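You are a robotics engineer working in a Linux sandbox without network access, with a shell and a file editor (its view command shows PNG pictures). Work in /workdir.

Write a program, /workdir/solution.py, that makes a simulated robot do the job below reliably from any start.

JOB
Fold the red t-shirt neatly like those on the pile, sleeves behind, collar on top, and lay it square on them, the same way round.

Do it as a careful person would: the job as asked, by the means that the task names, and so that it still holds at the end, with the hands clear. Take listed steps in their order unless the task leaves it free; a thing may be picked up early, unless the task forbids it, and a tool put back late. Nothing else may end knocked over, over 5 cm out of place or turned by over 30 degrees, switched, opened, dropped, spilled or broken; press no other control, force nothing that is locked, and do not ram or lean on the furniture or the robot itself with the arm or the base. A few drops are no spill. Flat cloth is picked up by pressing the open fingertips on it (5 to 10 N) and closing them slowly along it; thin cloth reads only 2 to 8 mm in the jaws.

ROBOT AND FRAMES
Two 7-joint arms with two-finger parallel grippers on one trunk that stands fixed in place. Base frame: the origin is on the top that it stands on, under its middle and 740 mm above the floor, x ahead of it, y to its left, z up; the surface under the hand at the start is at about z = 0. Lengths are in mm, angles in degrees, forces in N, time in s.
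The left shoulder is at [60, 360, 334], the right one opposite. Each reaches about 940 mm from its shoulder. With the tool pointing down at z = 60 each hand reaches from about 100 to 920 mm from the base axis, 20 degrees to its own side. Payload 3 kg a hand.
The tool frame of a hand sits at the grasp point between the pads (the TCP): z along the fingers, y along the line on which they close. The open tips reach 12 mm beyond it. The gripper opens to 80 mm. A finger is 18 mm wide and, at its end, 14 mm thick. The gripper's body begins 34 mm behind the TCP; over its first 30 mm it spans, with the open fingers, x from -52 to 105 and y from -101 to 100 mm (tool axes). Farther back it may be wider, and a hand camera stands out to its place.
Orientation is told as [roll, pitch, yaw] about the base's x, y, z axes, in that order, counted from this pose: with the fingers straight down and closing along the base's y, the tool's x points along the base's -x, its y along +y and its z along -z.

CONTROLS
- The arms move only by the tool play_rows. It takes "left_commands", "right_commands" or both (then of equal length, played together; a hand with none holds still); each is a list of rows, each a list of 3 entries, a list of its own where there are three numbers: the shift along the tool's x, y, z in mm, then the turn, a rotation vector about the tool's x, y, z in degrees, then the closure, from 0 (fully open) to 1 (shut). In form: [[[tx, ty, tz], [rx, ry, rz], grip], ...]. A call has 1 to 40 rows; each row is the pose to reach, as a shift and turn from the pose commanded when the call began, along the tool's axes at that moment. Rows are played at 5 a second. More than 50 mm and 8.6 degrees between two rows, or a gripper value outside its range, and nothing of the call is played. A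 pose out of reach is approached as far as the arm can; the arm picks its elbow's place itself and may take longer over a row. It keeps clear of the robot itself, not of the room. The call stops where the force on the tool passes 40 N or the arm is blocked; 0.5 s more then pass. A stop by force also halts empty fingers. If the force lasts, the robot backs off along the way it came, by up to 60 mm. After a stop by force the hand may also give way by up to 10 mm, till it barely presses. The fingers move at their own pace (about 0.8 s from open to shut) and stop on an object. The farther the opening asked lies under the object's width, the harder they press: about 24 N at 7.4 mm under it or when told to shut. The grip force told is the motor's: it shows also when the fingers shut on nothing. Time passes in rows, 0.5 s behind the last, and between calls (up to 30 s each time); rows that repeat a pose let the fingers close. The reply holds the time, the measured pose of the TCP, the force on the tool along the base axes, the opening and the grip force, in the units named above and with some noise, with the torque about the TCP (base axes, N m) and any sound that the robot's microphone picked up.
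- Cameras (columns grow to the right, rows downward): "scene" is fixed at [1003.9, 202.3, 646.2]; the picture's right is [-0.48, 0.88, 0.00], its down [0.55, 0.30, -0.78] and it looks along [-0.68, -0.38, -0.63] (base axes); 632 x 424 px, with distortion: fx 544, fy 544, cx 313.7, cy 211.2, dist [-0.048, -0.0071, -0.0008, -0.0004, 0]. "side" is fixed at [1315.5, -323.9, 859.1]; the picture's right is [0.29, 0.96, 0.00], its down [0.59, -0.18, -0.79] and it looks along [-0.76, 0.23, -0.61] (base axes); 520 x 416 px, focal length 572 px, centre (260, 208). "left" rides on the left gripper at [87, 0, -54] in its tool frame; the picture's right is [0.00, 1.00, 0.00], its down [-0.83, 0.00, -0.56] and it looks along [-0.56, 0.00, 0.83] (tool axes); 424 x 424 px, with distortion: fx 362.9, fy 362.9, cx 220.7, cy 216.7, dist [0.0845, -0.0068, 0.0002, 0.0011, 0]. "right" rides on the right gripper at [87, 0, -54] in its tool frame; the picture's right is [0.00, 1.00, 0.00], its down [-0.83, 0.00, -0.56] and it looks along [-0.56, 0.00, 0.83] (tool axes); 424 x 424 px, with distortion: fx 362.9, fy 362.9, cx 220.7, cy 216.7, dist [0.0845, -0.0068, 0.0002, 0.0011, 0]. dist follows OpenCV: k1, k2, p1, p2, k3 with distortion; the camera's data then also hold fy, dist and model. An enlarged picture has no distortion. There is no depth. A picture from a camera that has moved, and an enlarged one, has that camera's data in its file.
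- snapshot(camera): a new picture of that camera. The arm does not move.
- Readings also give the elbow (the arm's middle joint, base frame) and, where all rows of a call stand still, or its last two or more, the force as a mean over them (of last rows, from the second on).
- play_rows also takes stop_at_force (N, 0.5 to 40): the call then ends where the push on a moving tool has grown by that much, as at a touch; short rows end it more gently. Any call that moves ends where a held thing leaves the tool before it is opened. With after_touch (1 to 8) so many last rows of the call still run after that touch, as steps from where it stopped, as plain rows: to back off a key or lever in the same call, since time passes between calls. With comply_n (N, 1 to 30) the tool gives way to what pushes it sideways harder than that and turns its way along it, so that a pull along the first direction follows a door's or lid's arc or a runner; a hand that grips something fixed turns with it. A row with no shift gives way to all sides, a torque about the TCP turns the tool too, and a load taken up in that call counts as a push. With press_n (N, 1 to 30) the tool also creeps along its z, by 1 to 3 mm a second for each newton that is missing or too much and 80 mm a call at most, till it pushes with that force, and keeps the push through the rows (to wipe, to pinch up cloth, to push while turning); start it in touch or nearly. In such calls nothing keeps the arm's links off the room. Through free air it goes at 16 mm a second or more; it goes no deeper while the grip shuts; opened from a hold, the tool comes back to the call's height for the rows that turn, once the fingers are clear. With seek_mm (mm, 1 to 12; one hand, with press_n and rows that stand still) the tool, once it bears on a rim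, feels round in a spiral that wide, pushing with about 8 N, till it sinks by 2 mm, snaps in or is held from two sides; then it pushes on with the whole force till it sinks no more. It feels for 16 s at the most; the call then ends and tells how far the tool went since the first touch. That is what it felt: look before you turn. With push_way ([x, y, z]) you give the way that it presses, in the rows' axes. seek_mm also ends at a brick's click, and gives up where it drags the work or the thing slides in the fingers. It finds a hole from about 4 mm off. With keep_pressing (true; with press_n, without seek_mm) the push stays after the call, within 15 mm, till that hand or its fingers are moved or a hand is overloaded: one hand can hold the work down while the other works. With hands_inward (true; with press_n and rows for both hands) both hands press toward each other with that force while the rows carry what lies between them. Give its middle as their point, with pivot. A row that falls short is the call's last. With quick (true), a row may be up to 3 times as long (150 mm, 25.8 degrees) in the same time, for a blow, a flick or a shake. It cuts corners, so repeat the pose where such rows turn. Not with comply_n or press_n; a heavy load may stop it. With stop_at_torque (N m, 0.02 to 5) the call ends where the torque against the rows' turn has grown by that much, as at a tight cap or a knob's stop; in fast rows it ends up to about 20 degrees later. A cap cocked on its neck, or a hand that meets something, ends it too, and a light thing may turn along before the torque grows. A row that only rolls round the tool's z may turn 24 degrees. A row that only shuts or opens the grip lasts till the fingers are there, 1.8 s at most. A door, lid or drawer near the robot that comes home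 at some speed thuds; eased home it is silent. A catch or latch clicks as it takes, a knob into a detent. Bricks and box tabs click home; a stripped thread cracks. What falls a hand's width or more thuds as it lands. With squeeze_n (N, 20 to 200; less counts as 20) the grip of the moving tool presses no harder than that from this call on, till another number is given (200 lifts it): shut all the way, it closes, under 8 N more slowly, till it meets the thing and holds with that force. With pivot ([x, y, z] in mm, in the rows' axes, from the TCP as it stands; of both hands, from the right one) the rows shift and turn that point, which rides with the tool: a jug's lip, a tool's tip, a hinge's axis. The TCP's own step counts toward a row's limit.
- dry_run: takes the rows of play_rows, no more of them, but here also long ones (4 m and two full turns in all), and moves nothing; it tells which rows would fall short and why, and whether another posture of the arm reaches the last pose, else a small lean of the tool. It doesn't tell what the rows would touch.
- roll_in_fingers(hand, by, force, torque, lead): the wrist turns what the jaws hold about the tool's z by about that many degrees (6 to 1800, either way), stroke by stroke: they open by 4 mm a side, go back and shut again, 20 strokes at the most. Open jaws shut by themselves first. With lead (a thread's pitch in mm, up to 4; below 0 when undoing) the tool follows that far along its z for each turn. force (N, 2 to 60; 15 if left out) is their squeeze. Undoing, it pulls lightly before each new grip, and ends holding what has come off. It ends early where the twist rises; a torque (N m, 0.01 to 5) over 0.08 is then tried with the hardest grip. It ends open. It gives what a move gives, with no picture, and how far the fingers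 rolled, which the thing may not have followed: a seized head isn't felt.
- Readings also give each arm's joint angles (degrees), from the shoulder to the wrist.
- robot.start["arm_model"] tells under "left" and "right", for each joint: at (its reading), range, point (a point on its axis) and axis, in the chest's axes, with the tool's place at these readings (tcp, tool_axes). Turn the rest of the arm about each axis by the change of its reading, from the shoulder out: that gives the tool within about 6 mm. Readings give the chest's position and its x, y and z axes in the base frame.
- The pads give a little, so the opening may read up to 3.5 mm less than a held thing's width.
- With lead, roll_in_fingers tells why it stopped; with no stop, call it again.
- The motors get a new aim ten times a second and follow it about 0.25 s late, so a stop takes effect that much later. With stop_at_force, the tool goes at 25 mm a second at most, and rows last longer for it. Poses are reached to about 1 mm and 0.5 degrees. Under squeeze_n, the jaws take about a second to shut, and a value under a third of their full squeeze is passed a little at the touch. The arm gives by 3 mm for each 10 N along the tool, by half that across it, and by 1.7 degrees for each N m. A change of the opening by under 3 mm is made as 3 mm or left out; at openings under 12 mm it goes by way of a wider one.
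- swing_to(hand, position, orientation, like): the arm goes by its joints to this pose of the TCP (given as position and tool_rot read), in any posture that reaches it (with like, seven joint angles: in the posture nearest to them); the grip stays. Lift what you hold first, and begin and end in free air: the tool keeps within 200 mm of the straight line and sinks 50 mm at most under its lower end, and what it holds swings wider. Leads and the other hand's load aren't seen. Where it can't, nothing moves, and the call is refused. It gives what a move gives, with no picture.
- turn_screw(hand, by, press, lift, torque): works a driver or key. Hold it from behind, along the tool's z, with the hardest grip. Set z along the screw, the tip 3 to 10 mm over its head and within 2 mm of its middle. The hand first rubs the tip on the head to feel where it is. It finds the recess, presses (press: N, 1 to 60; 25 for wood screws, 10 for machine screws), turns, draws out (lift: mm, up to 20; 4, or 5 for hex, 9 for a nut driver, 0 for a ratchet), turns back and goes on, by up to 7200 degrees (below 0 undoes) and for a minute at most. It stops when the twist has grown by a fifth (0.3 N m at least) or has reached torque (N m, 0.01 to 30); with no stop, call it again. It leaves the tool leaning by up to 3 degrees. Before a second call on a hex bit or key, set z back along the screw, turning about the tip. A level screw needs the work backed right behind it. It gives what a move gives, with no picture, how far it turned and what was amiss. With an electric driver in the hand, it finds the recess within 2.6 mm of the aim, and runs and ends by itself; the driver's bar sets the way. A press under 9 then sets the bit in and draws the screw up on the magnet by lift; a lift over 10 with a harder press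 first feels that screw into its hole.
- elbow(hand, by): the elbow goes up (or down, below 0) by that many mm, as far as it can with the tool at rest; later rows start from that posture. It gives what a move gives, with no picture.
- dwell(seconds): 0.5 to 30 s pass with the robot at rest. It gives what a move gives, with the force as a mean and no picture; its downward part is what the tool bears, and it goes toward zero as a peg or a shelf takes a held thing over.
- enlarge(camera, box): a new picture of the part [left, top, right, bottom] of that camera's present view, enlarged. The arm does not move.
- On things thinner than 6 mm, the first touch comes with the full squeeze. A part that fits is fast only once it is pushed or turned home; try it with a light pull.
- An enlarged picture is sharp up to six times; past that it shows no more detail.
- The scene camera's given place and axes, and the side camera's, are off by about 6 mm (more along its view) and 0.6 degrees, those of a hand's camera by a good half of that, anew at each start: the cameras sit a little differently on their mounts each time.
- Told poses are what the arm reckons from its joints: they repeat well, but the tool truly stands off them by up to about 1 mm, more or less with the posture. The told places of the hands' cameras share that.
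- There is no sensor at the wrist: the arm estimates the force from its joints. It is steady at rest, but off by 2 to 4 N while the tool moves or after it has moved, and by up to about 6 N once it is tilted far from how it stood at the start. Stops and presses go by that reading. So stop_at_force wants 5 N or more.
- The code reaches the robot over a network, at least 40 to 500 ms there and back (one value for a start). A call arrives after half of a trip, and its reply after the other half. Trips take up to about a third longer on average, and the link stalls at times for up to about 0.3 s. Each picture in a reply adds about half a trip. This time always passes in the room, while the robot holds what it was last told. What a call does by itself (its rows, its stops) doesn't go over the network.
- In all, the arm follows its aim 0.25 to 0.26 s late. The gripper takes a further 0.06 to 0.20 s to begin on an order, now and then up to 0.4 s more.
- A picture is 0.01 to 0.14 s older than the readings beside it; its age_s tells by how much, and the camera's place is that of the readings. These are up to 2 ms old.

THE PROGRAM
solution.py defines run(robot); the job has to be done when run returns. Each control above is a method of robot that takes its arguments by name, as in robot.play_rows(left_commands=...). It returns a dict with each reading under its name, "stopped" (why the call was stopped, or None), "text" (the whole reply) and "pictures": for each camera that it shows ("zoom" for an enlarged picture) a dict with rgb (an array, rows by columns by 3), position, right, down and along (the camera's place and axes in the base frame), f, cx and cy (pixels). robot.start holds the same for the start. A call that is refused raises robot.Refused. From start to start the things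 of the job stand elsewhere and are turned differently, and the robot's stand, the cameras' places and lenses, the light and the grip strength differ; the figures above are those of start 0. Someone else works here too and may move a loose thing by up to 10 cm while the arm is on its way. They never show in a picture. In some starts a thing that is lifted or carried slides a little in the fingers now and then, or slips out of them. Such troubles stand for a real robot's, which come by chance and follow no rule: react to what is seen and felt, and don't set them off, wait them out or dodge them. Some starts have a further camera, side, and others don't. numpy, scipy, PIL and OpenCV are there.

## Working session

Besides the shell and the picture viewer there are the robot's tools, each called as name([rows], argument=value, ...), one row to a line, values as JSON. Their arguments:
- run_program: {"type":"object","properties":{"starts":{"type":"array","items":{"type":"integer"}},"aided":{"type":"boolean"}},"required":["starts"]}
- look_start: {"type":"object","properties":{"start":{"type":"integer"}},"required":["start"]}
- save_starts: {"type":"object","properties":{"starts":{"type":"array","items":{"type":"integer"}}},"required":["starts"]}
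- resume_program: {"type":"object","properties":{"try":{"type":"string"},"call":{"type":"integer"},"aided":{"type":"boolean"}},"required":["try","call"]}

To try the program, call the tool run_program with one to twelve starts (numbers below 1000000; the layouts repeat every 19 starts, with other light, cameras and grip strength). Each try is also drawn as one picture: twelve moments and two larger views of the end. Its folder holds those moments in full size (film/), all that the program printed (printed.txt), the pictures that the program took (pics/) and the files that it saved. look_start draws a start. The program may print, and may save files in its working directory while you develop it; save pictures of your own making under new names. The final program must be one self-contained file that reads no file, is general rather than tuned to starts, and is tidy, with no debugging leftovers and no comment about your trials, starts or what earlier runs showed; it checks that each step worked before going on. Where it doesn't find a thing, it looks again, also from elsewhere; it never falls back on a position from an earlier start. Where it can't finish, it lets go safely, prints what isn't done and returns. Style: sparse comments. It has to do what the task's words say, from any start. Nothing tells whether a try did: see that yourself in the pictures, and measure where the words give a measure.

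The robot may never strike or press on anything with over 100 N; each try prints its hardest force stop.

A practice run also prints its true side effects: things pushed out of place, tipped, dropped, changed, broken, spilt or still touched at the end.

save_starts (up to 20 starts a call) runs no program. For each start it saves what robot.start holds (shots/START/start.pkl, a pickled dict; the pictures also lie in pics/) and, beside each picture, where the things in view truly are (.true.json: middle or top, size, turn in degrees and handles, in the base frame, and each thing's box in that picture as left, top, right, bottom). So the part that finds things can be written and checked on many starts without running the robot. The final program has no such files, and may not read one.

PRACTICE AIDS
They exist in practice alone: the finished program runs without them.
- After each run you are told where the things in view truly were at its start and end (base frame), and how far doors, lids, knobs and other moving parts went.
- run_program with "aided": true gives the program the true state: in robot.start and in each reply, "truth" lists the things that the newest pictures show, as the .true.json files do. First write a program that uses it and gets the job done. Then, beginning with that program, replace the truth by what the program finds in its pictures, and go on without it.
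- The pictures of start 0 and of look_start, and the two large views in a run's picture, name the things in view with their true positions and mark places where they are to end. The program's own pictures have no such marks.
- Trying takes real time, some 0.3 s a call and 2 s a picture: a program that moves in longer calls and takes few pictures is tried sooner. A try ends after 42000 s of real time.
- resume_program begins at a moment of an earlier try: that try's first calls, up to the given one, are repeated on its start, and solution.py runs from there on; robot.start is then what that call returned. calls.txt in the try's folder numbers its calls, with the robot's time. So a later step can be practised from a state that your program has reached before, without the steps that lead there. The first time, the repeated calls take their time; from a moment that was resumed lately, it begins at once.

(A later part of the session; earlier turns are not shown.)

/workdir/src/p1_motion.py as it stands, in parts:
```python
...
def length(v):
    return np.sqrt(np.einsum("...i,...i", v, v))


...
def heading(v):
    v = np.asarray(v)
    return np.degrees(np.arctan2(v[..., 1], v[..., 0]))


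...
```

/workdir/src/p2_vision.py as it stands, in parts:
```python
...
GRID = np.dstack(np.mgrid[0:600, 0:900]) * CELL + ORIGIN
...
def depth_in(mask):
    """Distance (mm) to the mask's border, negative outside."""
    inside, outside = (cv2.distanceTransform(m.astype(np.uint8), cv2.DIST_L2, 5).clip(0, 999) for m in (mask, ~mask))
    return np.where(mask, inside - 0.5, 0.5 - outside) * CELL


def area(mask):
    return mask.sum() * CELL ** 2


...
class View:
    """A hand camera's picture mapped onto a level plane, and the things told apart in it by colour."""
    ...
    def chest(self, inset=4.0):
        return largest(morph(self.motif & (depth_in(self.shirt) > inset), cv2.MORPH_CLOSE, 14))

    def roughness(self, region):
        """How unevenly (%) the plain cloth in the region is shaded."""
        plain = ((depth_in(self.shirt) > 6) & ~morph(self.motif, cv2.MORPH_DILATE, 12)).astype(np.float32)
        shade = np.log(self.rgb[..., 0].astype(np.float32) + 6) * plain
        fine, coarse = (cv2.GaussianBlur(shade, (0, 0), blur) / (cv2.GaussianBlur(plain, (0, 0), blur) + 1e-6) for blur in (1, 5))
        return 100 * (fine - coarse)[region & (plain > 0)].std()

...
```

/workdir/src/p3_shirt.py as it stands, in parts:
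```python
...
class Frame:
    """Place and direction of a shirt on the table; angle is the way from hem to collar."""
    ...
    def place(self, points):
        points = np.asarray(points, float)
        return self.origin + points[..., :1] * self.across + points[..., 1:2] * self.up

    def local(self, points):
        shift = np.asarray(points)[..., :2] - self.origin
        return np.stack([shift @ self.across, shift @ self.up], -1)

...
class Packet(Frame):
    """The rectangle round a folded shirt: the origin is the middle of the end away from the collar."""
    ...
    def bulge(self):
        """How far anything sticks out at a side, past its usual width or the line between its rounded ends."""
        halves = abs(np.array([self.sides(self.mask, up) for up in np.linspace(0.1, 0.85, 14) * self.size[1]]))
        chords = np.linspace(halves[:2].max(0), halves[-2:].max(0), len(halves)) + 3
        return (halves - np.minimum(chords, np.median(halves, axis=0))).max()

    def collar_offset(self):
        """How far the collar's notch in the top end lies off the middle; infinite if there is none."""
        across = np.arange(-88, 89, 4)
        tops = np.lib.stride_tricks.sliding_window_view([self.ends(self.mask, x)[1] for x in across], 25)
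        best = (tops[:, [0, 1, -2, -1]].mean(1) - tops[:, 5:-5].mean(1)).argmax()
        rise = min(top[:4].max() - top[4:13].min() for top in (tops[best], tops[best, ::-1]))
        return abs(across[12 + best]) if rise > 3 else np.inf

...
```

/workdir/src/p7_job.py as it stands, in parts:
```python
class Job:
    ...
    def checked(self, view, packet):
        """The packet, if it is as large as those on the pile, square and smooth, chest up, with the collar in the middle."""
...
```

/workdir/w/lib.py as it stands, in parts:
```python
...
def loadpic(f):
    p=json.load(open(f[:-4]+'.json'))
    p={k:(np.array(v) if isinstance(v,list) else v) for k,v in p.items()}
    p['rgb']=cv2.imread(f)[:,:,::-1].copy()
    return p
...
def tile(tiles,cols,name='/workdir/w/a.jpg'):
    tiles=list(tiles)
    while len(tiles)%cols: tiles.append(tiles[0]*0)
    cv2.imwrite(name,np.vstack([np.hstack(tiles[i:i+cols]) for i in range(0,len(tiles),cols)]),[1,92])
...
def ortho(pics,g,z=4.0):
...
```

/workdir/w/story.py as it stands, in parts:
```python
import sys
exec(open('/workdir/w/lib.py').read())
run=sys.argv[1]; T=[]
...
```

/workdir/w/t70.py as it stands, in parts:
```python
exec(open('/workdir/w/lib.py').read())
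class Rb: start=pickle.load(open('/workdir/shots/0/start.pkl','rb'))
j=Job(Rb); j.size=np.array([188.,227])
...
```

View /workdir/w/b.jpg

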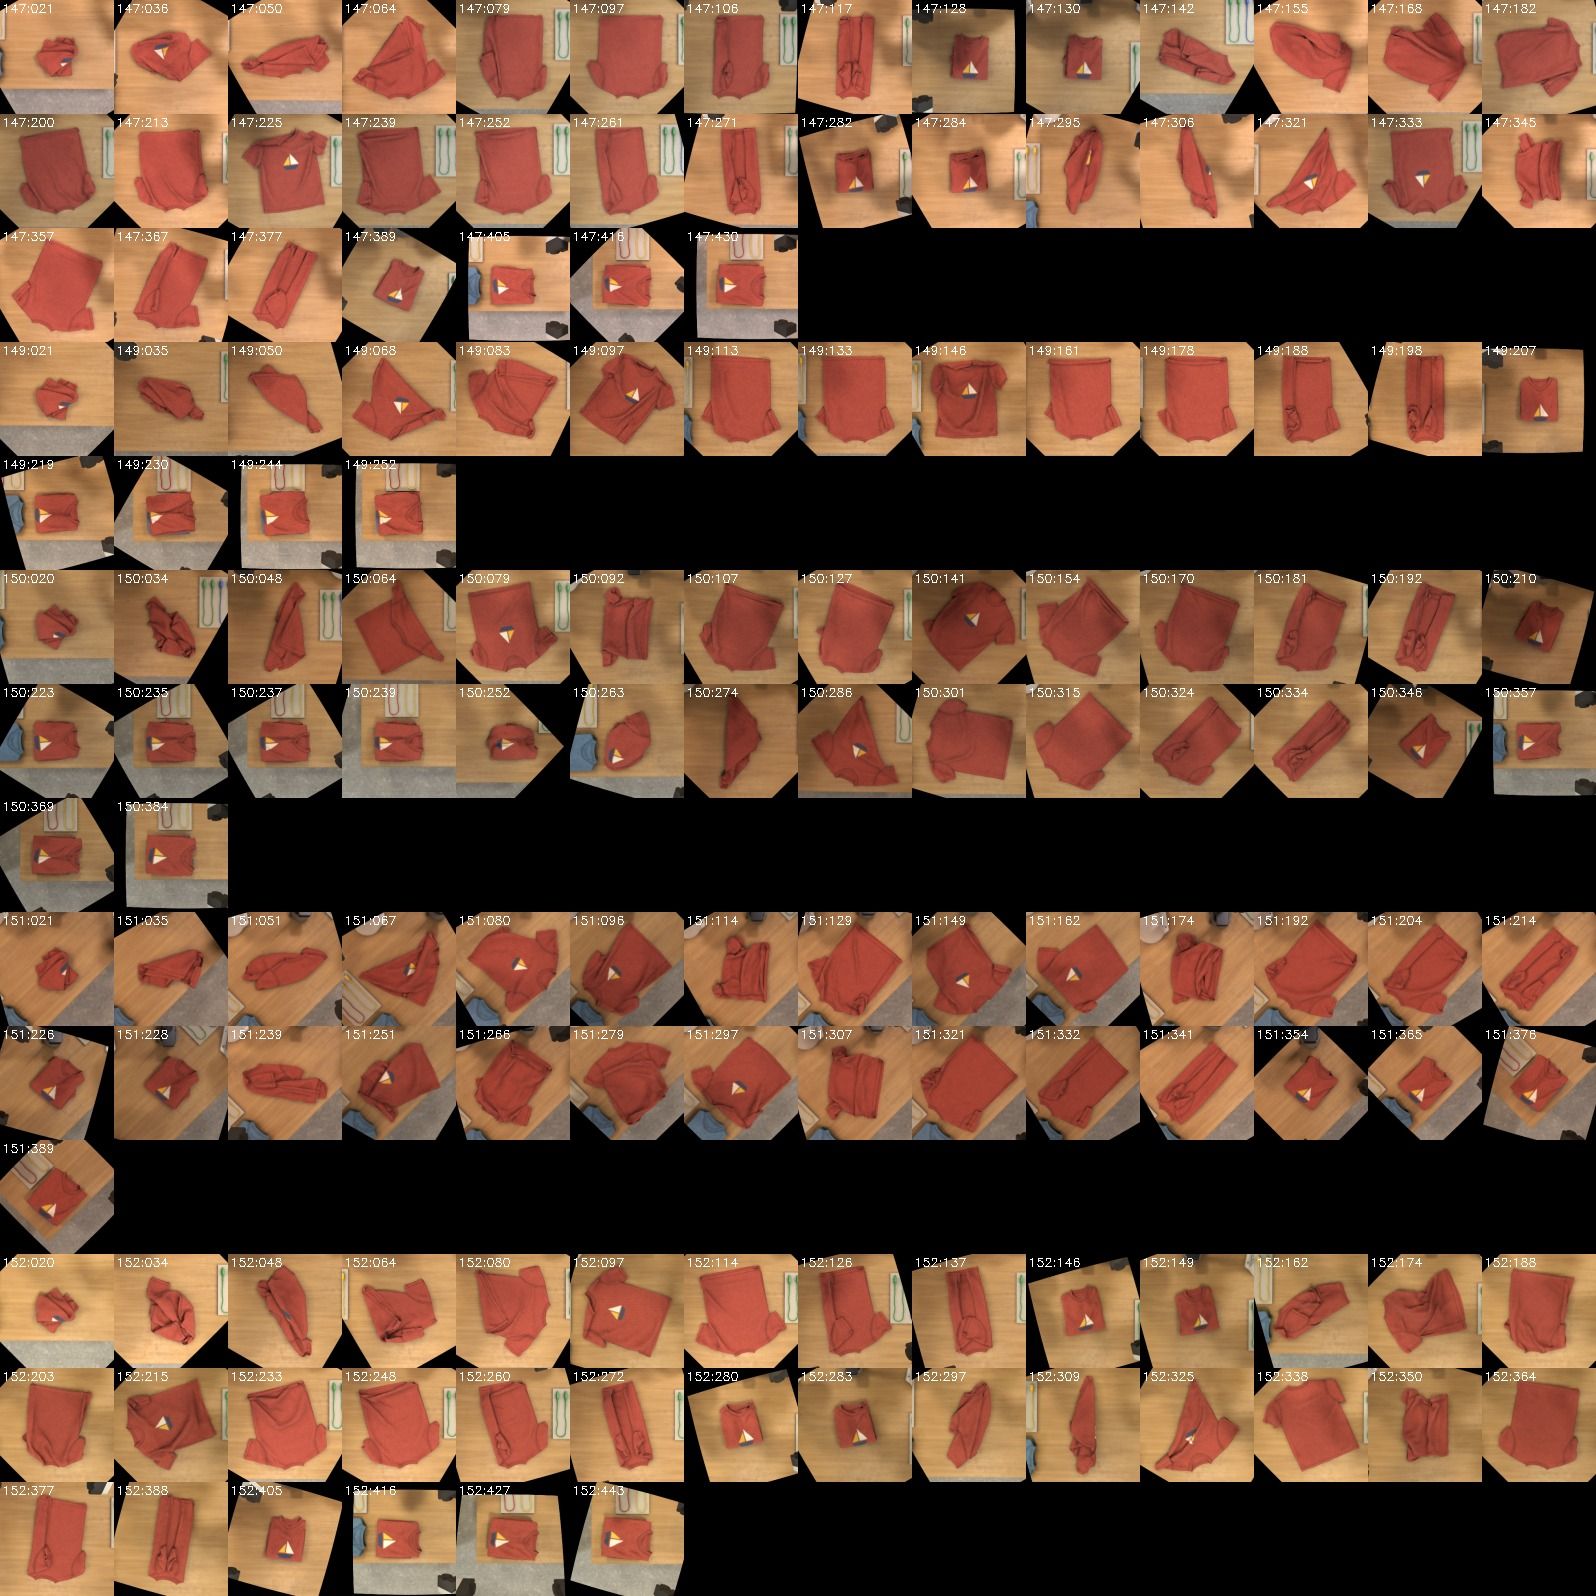

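View /workdir/w/a.jpg

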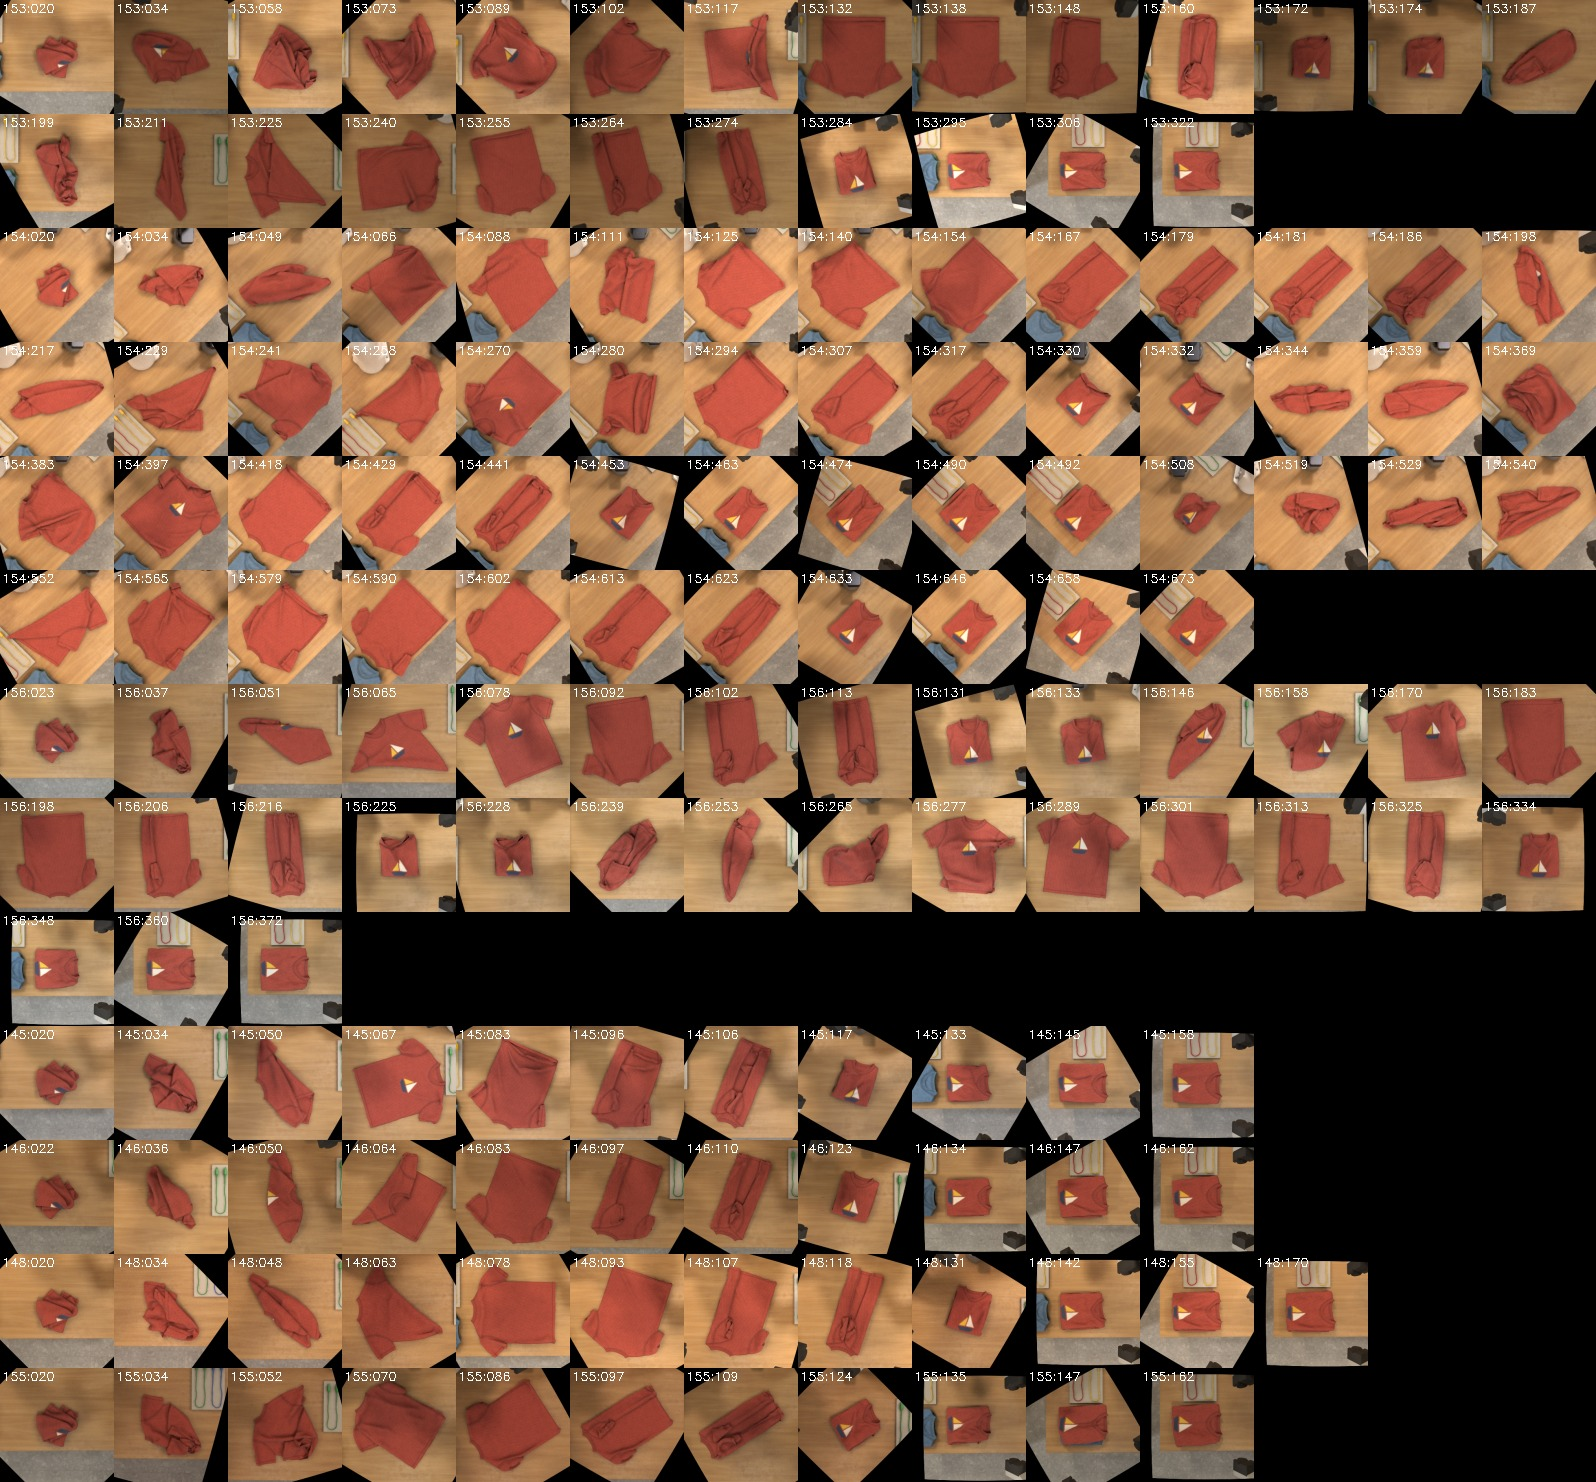

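```bash
cd /workdir
cat > w/t71.py <<'E'
exec(open('/workdir/w/lib.py').read())
class Rb: start=pickle.load(open('/workdir/shots/0/start.pkl','rb'))
j=Job(Rb); j.size=np.array([188.,227]); T=[]
for tag in sys.argv[2:]:
    s,k,z=tag.split(':'); f=glob.glob(f'/workdir/runs/{sys.argv[1]}_start{s}/pics/{int(k):03d}_*.png')[0]
    p=loadpic(f); z=int(z); v=View(p,z)
    k=Packet(v.shirt,heading(GRID[v.shirt].mean(0)-GRID[v.chest()].mean(0)) if area(v.chest())>300 else None)
    try: j.checked(v,k); e='ok'
    except Untidy as x: e=str(x).split()[-1]
    neck=length((k.local(GRID)-[0,k.size[1]])/[68,78])<1
    print(tag,e,k.size.round(),'full %.2f bulge %.1f collar %s rough %.1f %.1f'%(k.fullness,k.bulge(),k.collar_offset(),v.roughness(~neck&(depth_in(v.shirt)>14)),v.roughness(neck)))
    y,x=np.mgrid[135:-135:-1,-135:135:1]; im=ortho([p],Frame(k.middle,k.angle).place(np.dstack([x,y])),z)
    im=np.clip(im*(190/np.median(im[100:170,70:200,2])),0,255).astype(np.uint8)
    cv2.putText(im,tag+' '+e,(2,12),0,.5,(0,0,0),1); T.append(im)
tile(T,6)
E
python3 w/t71.py 031 147:128:12 147:282:12 150:223:12 150:237:54 151:226:12 152:146:12 152:280:12 153:172:12 154:179:8 154:330:12 154:463:12 154:490:54 156:131:12 156:225:12 149:219:12 149:230:54 149:244:54 149:252:54
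```

```text
147:128:12 square [197. 223.] full 0.87 bulge 12.5 collar 8 rough 2.6 4.1
147:282:12 square [188. 207.] full 0.89 bulge 3.9 collar inf rough 3.1 10.8
150:223:12 ok [201. 233.] full 0.87 bulge 4.9 collar 4 rough 1.9 5.3
150:237:54 square [199. 232.] full 0.87 bulge 11.3 collar inf rough 3.8 5.6
151:226:12 square [213. 229.] full 0.86 bulge 11.6 collar 8 rough 2.4 5.7
152:146:12 square [202. 232.] full 0.90 bulge 9.8 collar 8 rough 2.3 6.2
152:280:12 middle [190. 224.] full 0.89 bulge 2.6 collar 32 rough 3.3 10.5
153:172:12 middle [199. 214.] full 0.90 bulge 3.2 collar inf rough 3.2 4.8
154:179:8 square [214. 431.] full 0.83 bulge 23.4 collar 4 rough 5.3 7.4
154:330:12 middle [200. 211.] full 0.89 bulge 2.5 collar inf rough 2.9 10.4
154:463:12 ok [195. 227.] full 0.89 bulge 4.0 collar 12 rough 2.4 4.6
154:490:54 square [209. 222.] full 0.90 bulge 16.9 collar 20 rough 4.0 4.1
156:131:12 square [213. 230.] full 0.89 bulge 7.1 collar 16 rough 2.5 5.5
156:225:12 square [197. 215.] full 0.85 bulge 7.8 collar 4 rough 4.6 15.7
149:219:12 ok [196. 223.] full 0.92 bulge 2.3 collar 0 rough 2.5 5.2
149:230:54 creased [190. 219.] full 0.90 bulge 3.4 collar 4 rough 4.7 6.1
149:244:54 ok [200. 221.] full 0.88 bulge 4.1 collar 0 rough 2.3 4.2
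149:252:54 ok [201. 216.] full 0.89 bulge 2.9 collar 4 rough 3.7 4.5
```

View /workdir/w/a.jpg

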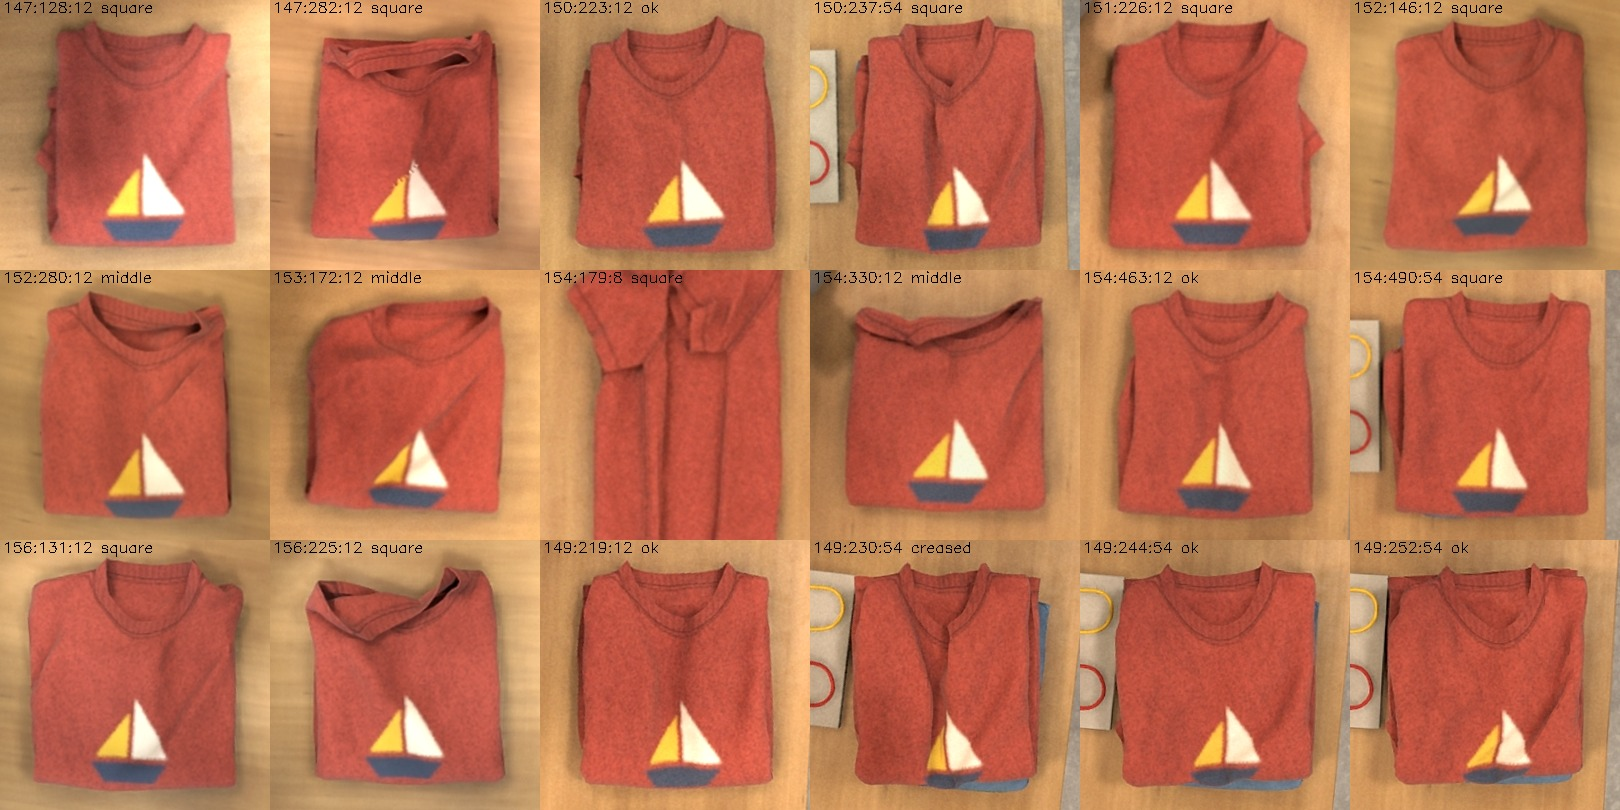

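```bash
cd /workdir; cmp solution.py old/031/final.py
```

```text
(no output)
```

run_program(starts=[157,158,159,160,161,162,163,170,173,181,189,192])

```text
start 157: the program ran to its end; ended at 1629 s after 626 calls; force stops 1, the hardest at 53 N; side effects: none; picture: runs/032_start157/film.png
truly, at the start (base frame, mm): small red t-shirt middle [584.0, 42.0, 22.0], its own corners (two of the hem, then the upper outer ends) [[534.0, 18.0, 3.0], [588.0, 48.0, 2.0], [617.0, -20.0, 1.0], [538.0, 156.0, 2.0]], the middle of its top edge [629.0, 78.0, 2.0], 22% lying open; folded blue t-shirt middle [568.0, -397.0, 31.0], turned 1.0 degrees; folded green t-shirt middle [565.0, -399.0, 10.0], turned -1.0 degrees; yellow lead middle [345.0, -338.0, 11.0]; green lead middle [345.0, 378.0, 11.0]; red lead middle [345.0, -422.0, 11.0]; cable board middle [315.0, -380.0, 4.0], turned -90.0 degrees; lead board middle [315.0, 420.0, 4.0], turned -90.0 degrees; blue lead middle [345.0, 462.0, 11.0]
truly, at the end (base frame, mm): small red t-shirt middle [568.0, -405.0, 55.0], its own corners (two of the hem, then the upper outer ends) [[530.0, -313.0, 52.0], [609.0, -341.0, 55.0], [653.0, -399.0, 56.0], [500.0, -409.0, 52.0]], the middle of its top edge [578.0, -294.0, 43.0], 28% lying open; blue lead middle [345.0, 462.0, 11.0]; red lead middle [345.0, -422.0, 11.0]; folded blue t-shirt middle [568.0, -397.0, 31.0], turned 1.0 degrees; green lead middle [345.0, 378.0, 11.0]; lead board middle [315.0, 420.0, 4.0], turned -90.0 degrees; folded green t-shirt middle [565.0, -399.0, 10.0], turned -1.0 degrees; cable board middle [315.0, -380.0, 4.0], turned -90.0 degrees; yellow lead middle [345.0, -338.0, 11.0]; blue plug middle [222.0, 483.0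, 15.0], turned -90.0 degrees; red plug middle [224.0, -443.0, 15.0], turned -90.0 degrees; blue plug middle [222.0, 441.0, 15.0], turned -90.0 degrees; red plug middle [224.0, -401.0, 15.0], turned -90.0 degrees; green plug middle [224.0, 399.0, 15.0], turned -90.0 degrees; yellow plug middle [224.0, -359.0, 15.0], turned -90.0 degrees; green plug middle [224.0, 357.0, 15.0], turned -90.0 degrees

start 158: the program ran to its end; ended at 402 s after 154 calls; force stops 0; side effects: none; picture: runs/032_start158/film.png
truly, at the start (base frame, mm): small red t-shirt middle [547.0, -208.0, 22.0], its own corners (two of the hem, then the upper outer ends) [[501.0, -239.0, 3.0], [550.0, -202.0, 2.0], [590.0, -264.0, 1.0], [485.0, -102.0, 2.0]], the middle of its top edge [587.0, -166.0, 2.0], 22% lying open; folded blue t-shirt middle [568.0, -547.0, 31.0], turned 1.0 degrees; folded green t-shirt middle [565.0, -549.0, 10.0], turned -1.0 degrees; yellow lead middle [345.0, -488.0, 11.0]; red lead middle [345.0, -572.0, 11.0]; cable board middle [315.0, -530.0, 4.0], turned -90.0 degrees; green lead middle [345.0, 228.0, 11.0]; blue lead middle [345.0, 312.0, 11.0]; yellow plug middle [224.0, -467.0, 15.0], turned -90.0 degrees; lead board middle [315.0, 270.0, 4.0], turned -90.0 degrees; yellow plug middle [224.0, -509.0, 15.0], turned -90.0 degrees
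truly, at the end (base frame, mm): small red t-shirt middle [568.0, -555.0, 55.0], its own corners (two of the hem, then the upper outer ends) [[503.0, -478.0, 53.0], [627.0, -491.0, 51.0], [615.0, -548.0, 54.0], [579.0, -512.0, 52.0]], the middle of its top edge [568.0, -444.0, 43.0], 28% lying open; yellow lead middle [345.0, -488.0, 11.0]; folded blue t-shirt middle [568.0, -547.0, 31.0], turned 1.0 degrees; red lead middle [345.0, -572.0, 11.0]; cable board middle [315.0, -530.0, 4.0], turned -90.0 degrees; folded green t-shirt middle [565.0, -549.0, 10.0], turned -1.0 degrees; yellow plug middle [224.0, -509.0, 15.0], turned -90.0 degrees; yellow plug middle [224.0, -467.0, 15.0], turned -90.0 degrees; blue lead middle [345.0, 312.0, 11.0]; red plug middle [224.0, -551.0, 15.0], turned -90.0 degrees; red plug middle [224.0, -593.0, 15.0], turned -90.0 degrees; blue plug middle [222.0, 333.0, 15.0], turned -90.0 degrees; lead board middle [315.0, 270.0, 4.0], turned -90.0 degrees; green lead middle [345.0, 228.0, 11.0]; blue plug middle [222.0, 291.0, 15.0], turned -90.0 degrees; green plug middle [224.0, 249.0, 15.0], turned -90.0 degrees

start 159: the program ran to its end; ended at 698 s after 249 calls; force stops 1, the hardest at 47 N; side effects: none; picture: runs/032_start159/film.png
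truly, at the start (base frame, mm): small red t-shirt middle [585.0, -89.0, 22.0], its own corners (two of the hem, then the upper outer ends) [[531.0, -102.0, 3.0], [590.0, -84.0, 2.0], [605.0, -156.0, 1.0], [564.0, 32.0, 2.0]], the middle of its top edge [636.0, -64.0, 2.0], 22% lying open; yellow lead middle [395.0, -488.0, 11.0]; folded blue t-shirt middle [621.0, -550.0, 31.0], turned 3.0 degrees; green lead middle [395.0, 228.0, 11.0]; folded green t-shirt middle [617.0, -551.0, 10.0], turned 0.0 degrees; cable board middle [365.0, -530.0, 4.0], turned -90.0 degrees; red lead middle [395.0, -572.0, 11.0]; yellow plug middle [274.0, -467.0, 15.0], turned -90.0 degrees; lead board middle [365.0, 270.0, 4.0], turned -90.0 degrees; blue lead middle [395.0, 312.0, 11.0]; yellow plug middle [274.0, -509.0, 15.0], turned -90.0 degrees; green plug middle [274.0, 207.0, 15.0], turned -90.0 degrees; green plug middle [274.0, 249.0, 15.0], turned -90.0 degrees; blue plug middle [272.0, 291.0, 15.0], turned -90.0 degrees
truly, at the end (base frame, mm): small red t-shirt middle [625.0, -558.0, 56.0], its own corners (two of the hem, then the upper outer ends) [[584.0, -473.0, 51.0], [644.0, -492.0, 48.0], [603.0, -542.0, 47.0], [647.0, -510.0, 60.0]], the middle of its top edge [636.0, -438.0, 43.0], 28% lying open; yellow lead middle [395.0, -488.0, 11.0]; red lead middle [395.0, -572.0, 11.0]; cable board middle [365.0, -530.0, 4.0], turned -90.0 degrees; yellow plug middle [274.0, -509.0, 15.0], turned -90.0 degrees; yellow plug middle [274.0, -467.0, 15.0], turned -90.0 degrees; folded blue t-shirt middle [621.0, -550.0, 31.0], turned 3.0 degrees; blue lead middle [395.0, 312.0, 11.0]; folded green t-shirt middle [617.0, -551.0, 10.0], turned 0.0 degrees; blue plug middle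 [272.0, 333.0, 15.0], turned -90.0 degrees; lead board middle [365.0, 270.0, 4.0], turned -90.0 degrees; blue plug middle [272.0, 291.0, 15.0], turned -90.0 degrees; green lead middle [395.0, 228.0, 11.0]; green plug middle [274.0, 249.0, 15.0], turned -90.0 degrees; green plug middle [274.0, 207.0, 15.0], turned -90.0 degrees

start 160: the program ran to its end; ended at 624 s after 236 calls; force stops 1, the hardest at 48 N; side effects: none; picture: runs/032_start160/film.png
truly, at the start (base frame, mm): small red t-shirt middle [547.0, -96.0, 22.0], its own corners (two of the hem, then the upper outer ends) [[494.0, -114.0, 3.0], [551.0, -90.0, 2.0], [573.0, -160.0, 1.0], [514.0, 23.0, 2.0]], the middle of its top edge [596.0, -65.0, 2.0], 22% lying open; yellow lead middle [395.0, -488.0, 11.0]; folded blue t-shirt middle [619.0, -557.0, 31.0], turned 1.0 degrees; folded green t-shirt middle [616.0, -558.0, 10.0], turned -1.0 degrees; cable board middle [365.0, -530.0, 4.0], turned -90.0 degrees; red lead middle [395.0, -572.0, 11.0]; yellow plug middle [274.0, -467.0, 15.0], turned -90.0 degrees; green lead middle [395.0, 228.0, 11.0]; yellow plug middle [274.0, -509.0, 15.0], turned -90.0 degrees; blue lead middle [395.0, 312.0, 11.0]; red plug middle [274.0, -551.0, 15.0], turned -90.0 degrees; lead board middle [365.0, 270.0, 4.0], turned -90.0 degrees; red plug middle [274.0, -593.0, 15.0], turned -90.0 degrees
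truly, at the end (base frame, mm): small red t-shirt middle [617.0, -556.0, 53.0], its own corners (two of the hem, then the upper outer ends) [[590.0, -485.0, 48.0], [645.0, -466.0, 51.0], [634.0, -536.0, 48.0], [650.0, -508.0, 54.0]], the middle of its top edge [619.0, -436.0, 39.0], 29% lying open; yellow lead middle [395.0, -488.0, 11.0]; red lead middle [395.0, -572.0, 11.0]; cable board middle [365.0, -530.0, 4.0], turned -90.0 degrees; yellow plug middle [274.0, -509.0, 15.0], turned -90.0 degrees; yellow plug middle [274.0, -467.0, 15.0], turned -90.0 degrees; red plug middle [274.0, -551.0, 15.0], turned -90.0 degrees; folded blue t-shirt middle [619.0, -557.0, 31.0], turned 1.0 degrees; red plug middle [274.0, -593.0, 15.0], turned -90.0 degrees; blue lead middle [395.0, 312.0, 11.0]; folded green t-shirt middle [616.0, -558.0, 10.0], turned -1.0 degrees; blue plug middle [272.0, 333.0, 15.0], turned -90.0 degrees; lead board middle [365.0, 270.0, 4.0], turned -90.0 degrees; blue plug middle [272.0, 291.0, 15.0], turned -90.0 degrees; green lead middle [395.0, 228.0, 11.0]; green plug middle [274.0, 249.0, 15.0], turned -90.0 degrees

start 161: the program ran to its end; ended at 407 s after 152 calls; force stops 2, the hardest at 54 N; side effects: none; picture: runs/032_start161/film.png
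truly, at the start (base frame, mm): small red t-shirt middle [582.0, -169.0, 22.0], its own corners (two of the hem, then the upper outer ends) [[533.0, -195.0, 3.0], [586.0, -163.0, 2.0], [618.0, -230.0, 1.0], [533.0, -56.0, 2.0]], the middle of its top edge [626.0, -132.0, 2.0], 22% lying open; yellow lead middle [395.0, -488.0, 11.0]; yellow plug middle [274.0, -467.0, 15.0], turned -90.0 degrees; cable board middle [365.0, -530.0, 4.0], turned -90.0 degrees; green lead middle [395.0, 228.0, 11.0]; yellow plug middle [274.0, -509.0, 15.0], turned -90.0 degrees; red lead middle [395.0, -572.0, 11.0]; folded blue t-shirt middle [621.0, -556.0, 31.0], turned 0.0 degrees; red plug middle [274.0, -551.0, 15.0], turned -90.0 degrees; folded green t-shirt middle [618.0, -557.0, 10.0], turned -3.0 degrees; lead board middle [365.0, 270.0, 4.0], turned -90.0 degrees; blue lead middle [395.0, 312.0, 11.0]
truly, at the end (base frame, mm): small red t-shirt middle [614.0, -556.0, 54.0], its own corners (two of the hem, then the upper outer ends) [[581.0, -473.0, 51.0], [633.0, -472.0, 48.0], [654.0, -551.0, 54.0], [537.0, -526.0, 54.0]], the middle of its top edge [614.0, -445.0, 43.0], 26% lying open; yellow lead middle [395.0, -488.0, 11.0]; red lead middle [395.0, -572.0, 11.0]; cable board middle [365.0, -530.0, 4.0], turned -90.0 degrees; yellow plug middle [274.0, -509.0, 15.0], turned -90.0 degrees; yellow plug middle [274.0, -467.0, 15.0], turned -90.0 degrees; red plug middle [274.0, -551.0, 15.0], turned -90.0 degrees; folded blue t-shirt middle [621.0, -556.0, 31.0], turned 0.0 degrees; red plug middle [274.0, -593.0, 15.0], turned -90.0 degrees; blue lead middle [395.0, 312.0, 11.0]; folded green t-shirt middle [618.0, -557.0, 10.0], turned -3.0 degrees; blue plug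 middle [272.0, 333.0, 15.0], turned -90.0 degrees; lead board middle [365.0, 270.0, 4.0], turned -90.0 degrees; blue plug middle [272.0, 291.0, 15.0], turned -90.0 degrees; green lead middle [395.0, 228.0, 11.0]; green plug middle [274.0, 249.0, 15.0], turned -90.0 degrees

start 162: the program ran to its end; ended at 1462 s after 550 calls; force stops 7, the hardest at 62 N; side effects: none; picture: runs/032_start162/film.png
truly, at the start (base frame, mm): small red t-shirt middle [337.0, 8.0, 22.0], its own corners (two of the hem, then the upper outer ends) [[335.0, -47.0, 3.0], [333.0, 15.0, 2.0], [407.0, 10.0, 1.0], [214.0, 20.0, 2.0]], the middle of its top edge [325.0, 65.0, 2.0], 22% lying open; folded blue t-shirt middle [659.0, -278.0, 31.0], turned 47.0 degrees; folded green t-shirt middle [658.0, -282.0, 10.0], turned 44.0 degrees; yellow lead middle [448.0, -384.0, 11.0]; red lead middle [507.0, -443.0, 11.0]; cable board middle [456.0, -435.0, 4.0], turned -45.0 degrees
truly, at the end (base frame, mm): small red t-shirt middle [668.0, -287.0, 54.0], its own corners (two of the hem, then the upper outer ends) [[589.0, -272.0, 53.0], [636.0, -191.0, 52.0], [723.0, -204.0, 44.0], [590.0, -339.0, 53.0]], the middle of its top edge [597.0, -207.0, 44.0], 28% lying open; red plug middle [407.0, -514.0, 15.0], turned -45.0 degrees; red plug middle [436.0, -544.0, 15.0], turned -45.0 degrees; yellow plug middle [377.0, -484.0, 15.0], turned -45.0 degrees; yellow plug middle [347.0, -455.0, 15.0], turned -45.0 degrees; cable board middle [456.0, -435.0, 4.0], turned -45.0 degrees; red lead middle [507.0, -443.0, 11.0]; yellow lead middle [448.0, -384.0, 11.0]; folded blue t-shirt middle [664.0, -286.0, 31.0], turned 44.0 degrees; folded green t-shirt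 middle [658.0, -282.0, 10.0], turned 44.0 degrees

start 163: the program ran to its end; ended at 362 s after 146 calls; force stops 0; side effects: none; picture: runs/032_start163/film.png
truly, at the start (base frame, mm): small red t-shirt middle [576.0, -29.0, 22.0], its own corners (two of the hem, then the upper outer ends) [[529.0, -59.0, 3.0], [579.0, -23.0, 2.0], [616.0, -86.0, 1.0], [518.0, 79.0, 2.0]], the middle of its top edge [617.0, 12.0, 2.0], 22% lying open; folded blue t-shirt middle [618.0, -397.0, 31.0], turned 1.0 degrees; yellow lead middle [395.0, -338.0, 11.0]; folded green t-shirt middle [615.0, -399.0, 10.0], turned -1.0 degrees; cable board middle [365.0, -380.0, 4.0], turned -90.0 degrees; red lead middle [395.0, -422.0, 11.0]; yellow plug middle [274.0, -317.0, 15.0], turned -90.0 degrees; green lead middle [395.0, 378.0, 11.0]; yellow plug middle [274.0, -359.0, 15.0], turned -90.0 degrees; blue lead middle [395.0, 462.0, 11.0]; lead board middle [365.0, 420.0, 4.0], turned -90.0 degrees
truly, at the end (base frame, mm): small red t-shirt middle [620.0, -404.0, 54.0], its own corners (two of the hem, then the upper outer ends) [[567.0, -324.0, 53.0], [665.0, -327.0, 50.0], [661.0, -406.0, 56.0], [555.0, -390.0, 51.0]], the middle of its top edge [634.0, -291.0, 43.0], 27% lying open; blue lead middle [395.0, 462.0, 11.0]; red lead middle [395.0, -422.0, 11.0]; lead board middle [365.0, 420.0, 4.0], turned -90.0 degrees; green lead middle [395.0, 378.0, 11.0]; cable board middle [365.0, -380.0, 4.0], turned -90.0 degrees; blue plug middle [272.0, 483.0, 15.0], turned -90.0 degrees; blue plug middle [272.0, 441.0, 15.0], turned -90.0 degrees; red plug middle [274.0, -443.0, 15.0], turned -90.0 degrees; yellow lead middle [395.0, -338.0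, 11.0]; red plug middle [274.0, -401.0, 15.0], turned -90.0 degrees; green plug middle [274.0, 399.0, 15.0], turned -90.0 degrees; folded blue t-shirt middle [618.0, -397.0, 31.0], turned 1.0 degrees; yellow plug middle [274.0, -359.0, 15.0], turned -90.0 degrees; green plug middle [274.0, 357.0, 15.0], turned -90.0 degrees; folded green t-shirt middle [615.0, -399.0, 10.0], turned -1.0 degrees

start 170: the program ran to its end; ended at 465 s after 169 calls; force stops 2, the hardest at 56 N; side effects: none; picture: runs/032_start170/film.png
truly, at the start (base frame, mm): small red t-shirt middle [356.0, -17.0, 22.0], its own corners (two of the hem, then the upper outer ends) [[357.0, -73.0, 3.0], [352.0, -11.0, 2.0], [426.0, -12.0, 1.0], [233.0, -11.0, 2.0]], the middle of its top edge [342.0, 39.0, 2.0], 22% lying open; folded blue t-shirt middle [647.0, -268.0, 31.0], turned 46.0 degrees; folded green t-shirt middle [646.0, -271.0, 10.0], turned 44.0 degrees; yellow lead middle [448.0, -384.0, 11.0]; red lead middle [507.0, -443.0, 11.0]; cable board middle [456.0, -435.0, 4.0], turned -45.0 degrees
truly, at the end (base frame, mm): small red t-shirt middle [650.0, -271.0, 54.0], its own corners (two of the hem, then the upper outer ends) [[559.0, -247.0, 50.0], [615.0, -189.0, 50.0], [688.0, -226.0, 51.0], [596.0, -304.0, 50.0]], the middle of its top edge [567.0, -194.0, 43.0], 27% lying open; red plug middle [407.0, -514.0, 15.0], turned -45.0 degrees; red plug middle [437.0, -543.0, 15.0], turned -45.0 degrees; yellow plug middle [377.0, -484.0, 15.0], turned -45.0 degrees; yellow plug middle [348.0, -454.0, 15.0], turned -45.0 degrees; cable board middle [456.0, -435.0, 4.0], turned -45.0 degrees; red lead middle [507.0, -443.0, 11.0]; yellow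 lead middle [448.0, -384.0, 11.0]; folded blue t-shirt middle [647.0, -268.0, 31.0], turned 46.0 degrees; folded green t-shirt middle [646.0, -271.0, 10.0], turned 44.0 degrees

start 173: the program ran to its end; ended at 3232 s after 1105 calls; force stops 22, the hardest at 68 N; side effects: none; picture: runs/032_start173/film.png
truly, at the start (base frame, mm): small red t-shirt middle [326.0, 18.0, 22.0], its own corners (two of the hem, then the upper outer ends) [[320.0, -37.0, 3.0], [323.0, 25.0, 2.0], [396.0, 15.0, 1.0], [204.0, 39.0, 2.0]], the middle of its top edge [319.0, 76.0, 2.0], 22% lying open; folded blue t-shirt middle [647.0, -268.0, 31.0], turned 46.0 degrees; folded green t-shirt middle [646.0, -271.0, 10.0], turned 44.0 degrees; yellow lead middle [448.0, -384.0, 11.0]; red lead middle [507.0, -443.0, 11.0]; cable board middle [456.0, -435.0, 4.0], turned -45.0 degrees; yellow plug middle [348.0, -454.0, 15.0], turned -45.0 degrees; yellow plug middle [377.0, -484.0, 15.0], turned -45.0 degrees; red plug middle [407.0, -514.0, 15.0], turned -45.0 degrees; red plug middle [437.0, -543.0, 15.0], turned -45.0 degrees
truly, at the end (base frame, mm): small red t-shirt middle [255.0, 11.0, 13.0], its own corners (two of the hem, then the upper outer ends) [[184.0, 37.0, 6.0], [213.0, 84.0, 13.0], [309.0, 113.0, 12.0], [217.0, -19.0, 9.0]], the middle of its top edge [161.0, 79.0, 2.0], 30% lying open; red plug middle [407.0, -514.0, 15.0], turned -45.0 degrees; red plug middle [437.0, -543.0, 15.0], turned -45.0 degrees; yellow plug middle [377.0, -484.0, 15.0], turned -45.0 degrees; yellow plug middle [348.0, -454.0, 15.0], turned -45.0 degrees; cable board middle [456.0, -435.0, 4.0], turned -45.0 degrees; red lead middle [507.0, -443.0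, 11.0]; yellow lead middle [448.0, -384.0, 11.0]; folded blue t-shirt middle [662.0, -275.0, 31.0], turned 36.0 degrees; folded green t-shirt middle [665.0, -274.0, 10.0], turned 34.0 degrees
Not done: the red shirt does not lie neatly folded on the pile (the folded shirt is not square).

start 181: the program ran to its end; ended at 764 s after 274 calls; force stops 2, the hardest at 58 N; side effects: none; picture: runs/032_start181/film.png
truly, at the start (base frame, mm): small red t-shirt middle [337.0, 8.0, 22.0], its own corners (two of the hem, then the upper outer ends) [[335.0, -47.0, 3.0], [333.0, 15.0, 2.0], [407.0, 10.0, 1.0], [214.0, 20.0, 2.0]], the middle of its top edge [325.0, 65.0, 2.0], 22% lying open; folded blue t-shirt middle [659.0, -278.0, 31.0], turned 47.0 degrees; folded green t-shirt middle [658.0, -282.0, 10.0], turned 44.0 degrees; red lead middle [507.0, -443.0, 11.0]; yellow lead middle [448.0, -384.0, 11.0]; cable board middle [456.0, -435.0, 4.0], turned -45.0 degrees; red plug middle [407.0, -514.0, 15.0], turned -45.0 degrees; yellow plug middle [377.0, -484.0, 15.0], turned -45.0 degrees; red plug middle [436.0, -544.0, 15.0], turned -45.0 degrees; yellow plug middle [347.0, -454.0, 15.0], turned -45.0 degrees
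truly, at the end (base frame, mm): small red t-shirt middle [668.0, -282.0, 54.0], its own corners (two of the hem, then the upper outer ends) [[592.0, -252.0, 50.0], [644.0, -209.0, 45.0], [721.0, -240.0, 57.0], [595.0, -322.0, 51.0]], the middle of its top edge [605.0, -190.0, 43.0], 28% lying open; red plug middle [407.0, -514.0, 15.0], turned -45.0 degrees; red plug middle [436.0, -544.0, 15.0], turned -45.0 degrees; yellow plug middle [377.0, -484.0, 15.0], turned -45.0 degrees; yellow plug middle [347.0, -455.0, 15.0], turned -45.0 degrees; cable board middle [456.0, -435.0, 4.0], turned -45.0 degrees; red lead middle [507.0, -443.0, 11.0]; yellow lead middle [448.0, -384.0, 11.0]; folded blue t-shirt middle [662.0, -281.0, 31.0], turned 45.0 degrees; folded green t-shirt middle [659.0, -283.0, 10.0], turned 44.0 degrees

start 189: the program ran to its end; ended at 416 s after 170 calls; force stops 2, the hardest at 58 N; side effects: none; picture: runs/032_start189/film.png
truly, at the start (base frame, mm): small red t-shirt middle [356.0, -17.0, 22.0], its own corners (two of the hem, then the upper outer ends) [[357.0, -73.0, 3.0], [352.0, -11.0, 2.0], [426.0, -12.0, 1.0], [233.0, -11.0, 2.0]], the middle of its top edge [342.0, 39.0, 2.0], 22% lying open; folded blue t-shirt middle [647.0, -268.0, 31.0], turned 46.0 degrees; yellow lead middle [448.0, -384.0, 11.0]; folded green t-shirt middle [646.0, -271.0, 10.0], turned 44.0 degrees; red lead middle [507.0, -443.0, 11.0]; cable board middle [456.0, -435.0, 4.0], turned -45.0 degrees; yellow plug middle [348.0, -454.0, 15.0], turned -45.0 degrees; yellow plug middle [377.0, -484.0, 15.0], turned -45.0 degrees; red plug middle [407.0, -514.0, 15.0], turned -45.0 degrees; red plug middle [437.0, -543.0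, 15.0], turned -45.0 degrees
truly, at the end (base frame, mm): small red t-shirt middle [652.0, -272.0, 54.0], its own corners (two of the hem, then the upper outer ends) [[581.0, -226.0, 49.0], [627.0, -196.0, 52.0], [666.0, -225.0, 50.0], [616.0, -341.0, 55.0]], the middle of its top edge [571.0, -180.0, 42.0], 28% lying open; red plug middle [407.0, -514.0, 15.0], turned -45.0 degrees; red plug middle [437.0, -543.0, 15.0], turned -45.0 degrees; yellow plug middle [377.0, -484.0, 15.0], turned -45.0 degrees; yellow plug middle [348.0, -454.0, 15.0], turned -45.0 degrees; cable board middle [456.0, -435.0, 4.0], turned -45.0 degrees; red lead middle [507.0, -443.0, 11.0]; yellow lead middle [448.0, -384.0, 11.0]; folded blue t-shirt middle [647.0, -268.0, 31.0], turned 46.0 degrees; folded green t-shirt middle [646.0, -271.0, 10.0], turned 44.0 degrees

start 192: the program ran to its end; ended at 753 s after 302 calls; force stops 5, the hardest at 54 N; side effects: none; picture: runs/032_start192/film.png
truly, at the start (base frame, mm): small red t-shirt middle [326.0, 18.0, 22.0], its own corners (two of the hem, then the upper outer ends) [[320.0, -37.0, 3.0], [323.0, 25.0, 2.0], [396.0, 15.0, 1.0], [204.0, 39.0, 2.0]], the middle of its top edge [319.0, 76.0, 2.0], 22% lying open; folded blue t-shirt middle [647.0, -268.0, 31.0], turned 46.0 degrees; folded green t-shirt middle [646.0, -272.0, 10.0], turned 44.0 degrees; yellow lead middle [448.0, -384.0, 11.0]; red lead middle [507.0, -443.0, 11.0]; cable board middle [456.0, -435.0, 4.0], turned -45.0 degrees; red plug middle [407.0, -514.0, 15.0], turned -45.0 degrees; red plug middle [436.0, -544.0, 15.0], turned -45.0 degrees
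truly, at the end (base frame, mm): small red t-shirt middle [656.0, -280.0, 55.0], its own corners (two of the hem, then the upper outer ends) [[560.0, -247.0, 47.0], [640.0, -201.0, 45.0], [640.0, -253.0, 48.0], [587.0, -323.0, 59.0]], the middle of its top edge [587.0, -192.0, 42.0], 28% lying open; red plug middle [407.0, -514.0, 15.0], turned -45.0 degrees; red plug middle [436.0, -544.0, 15.0], turned -45.0 degrees; yellow plug middle [377.0, -484.0, 15.0], turned -45.0 degrees; yellow plug middle [347.0, -455.0, 15.0], turned -45.0 degrees; cable board middle [456.0, -435.0, 4.0], turned -45.0 degrees; red lead middle [507.0, -443.0, 11.0]; yellow lead middle [448.0, -384.0, 11.0]; folded blue t-shirt middle [663.0, -276.0, 31.0], turned 37.0 degrees; folded green t-shirt middle [666.0, -275.0, 10.0], turned 35.0 degrees
```

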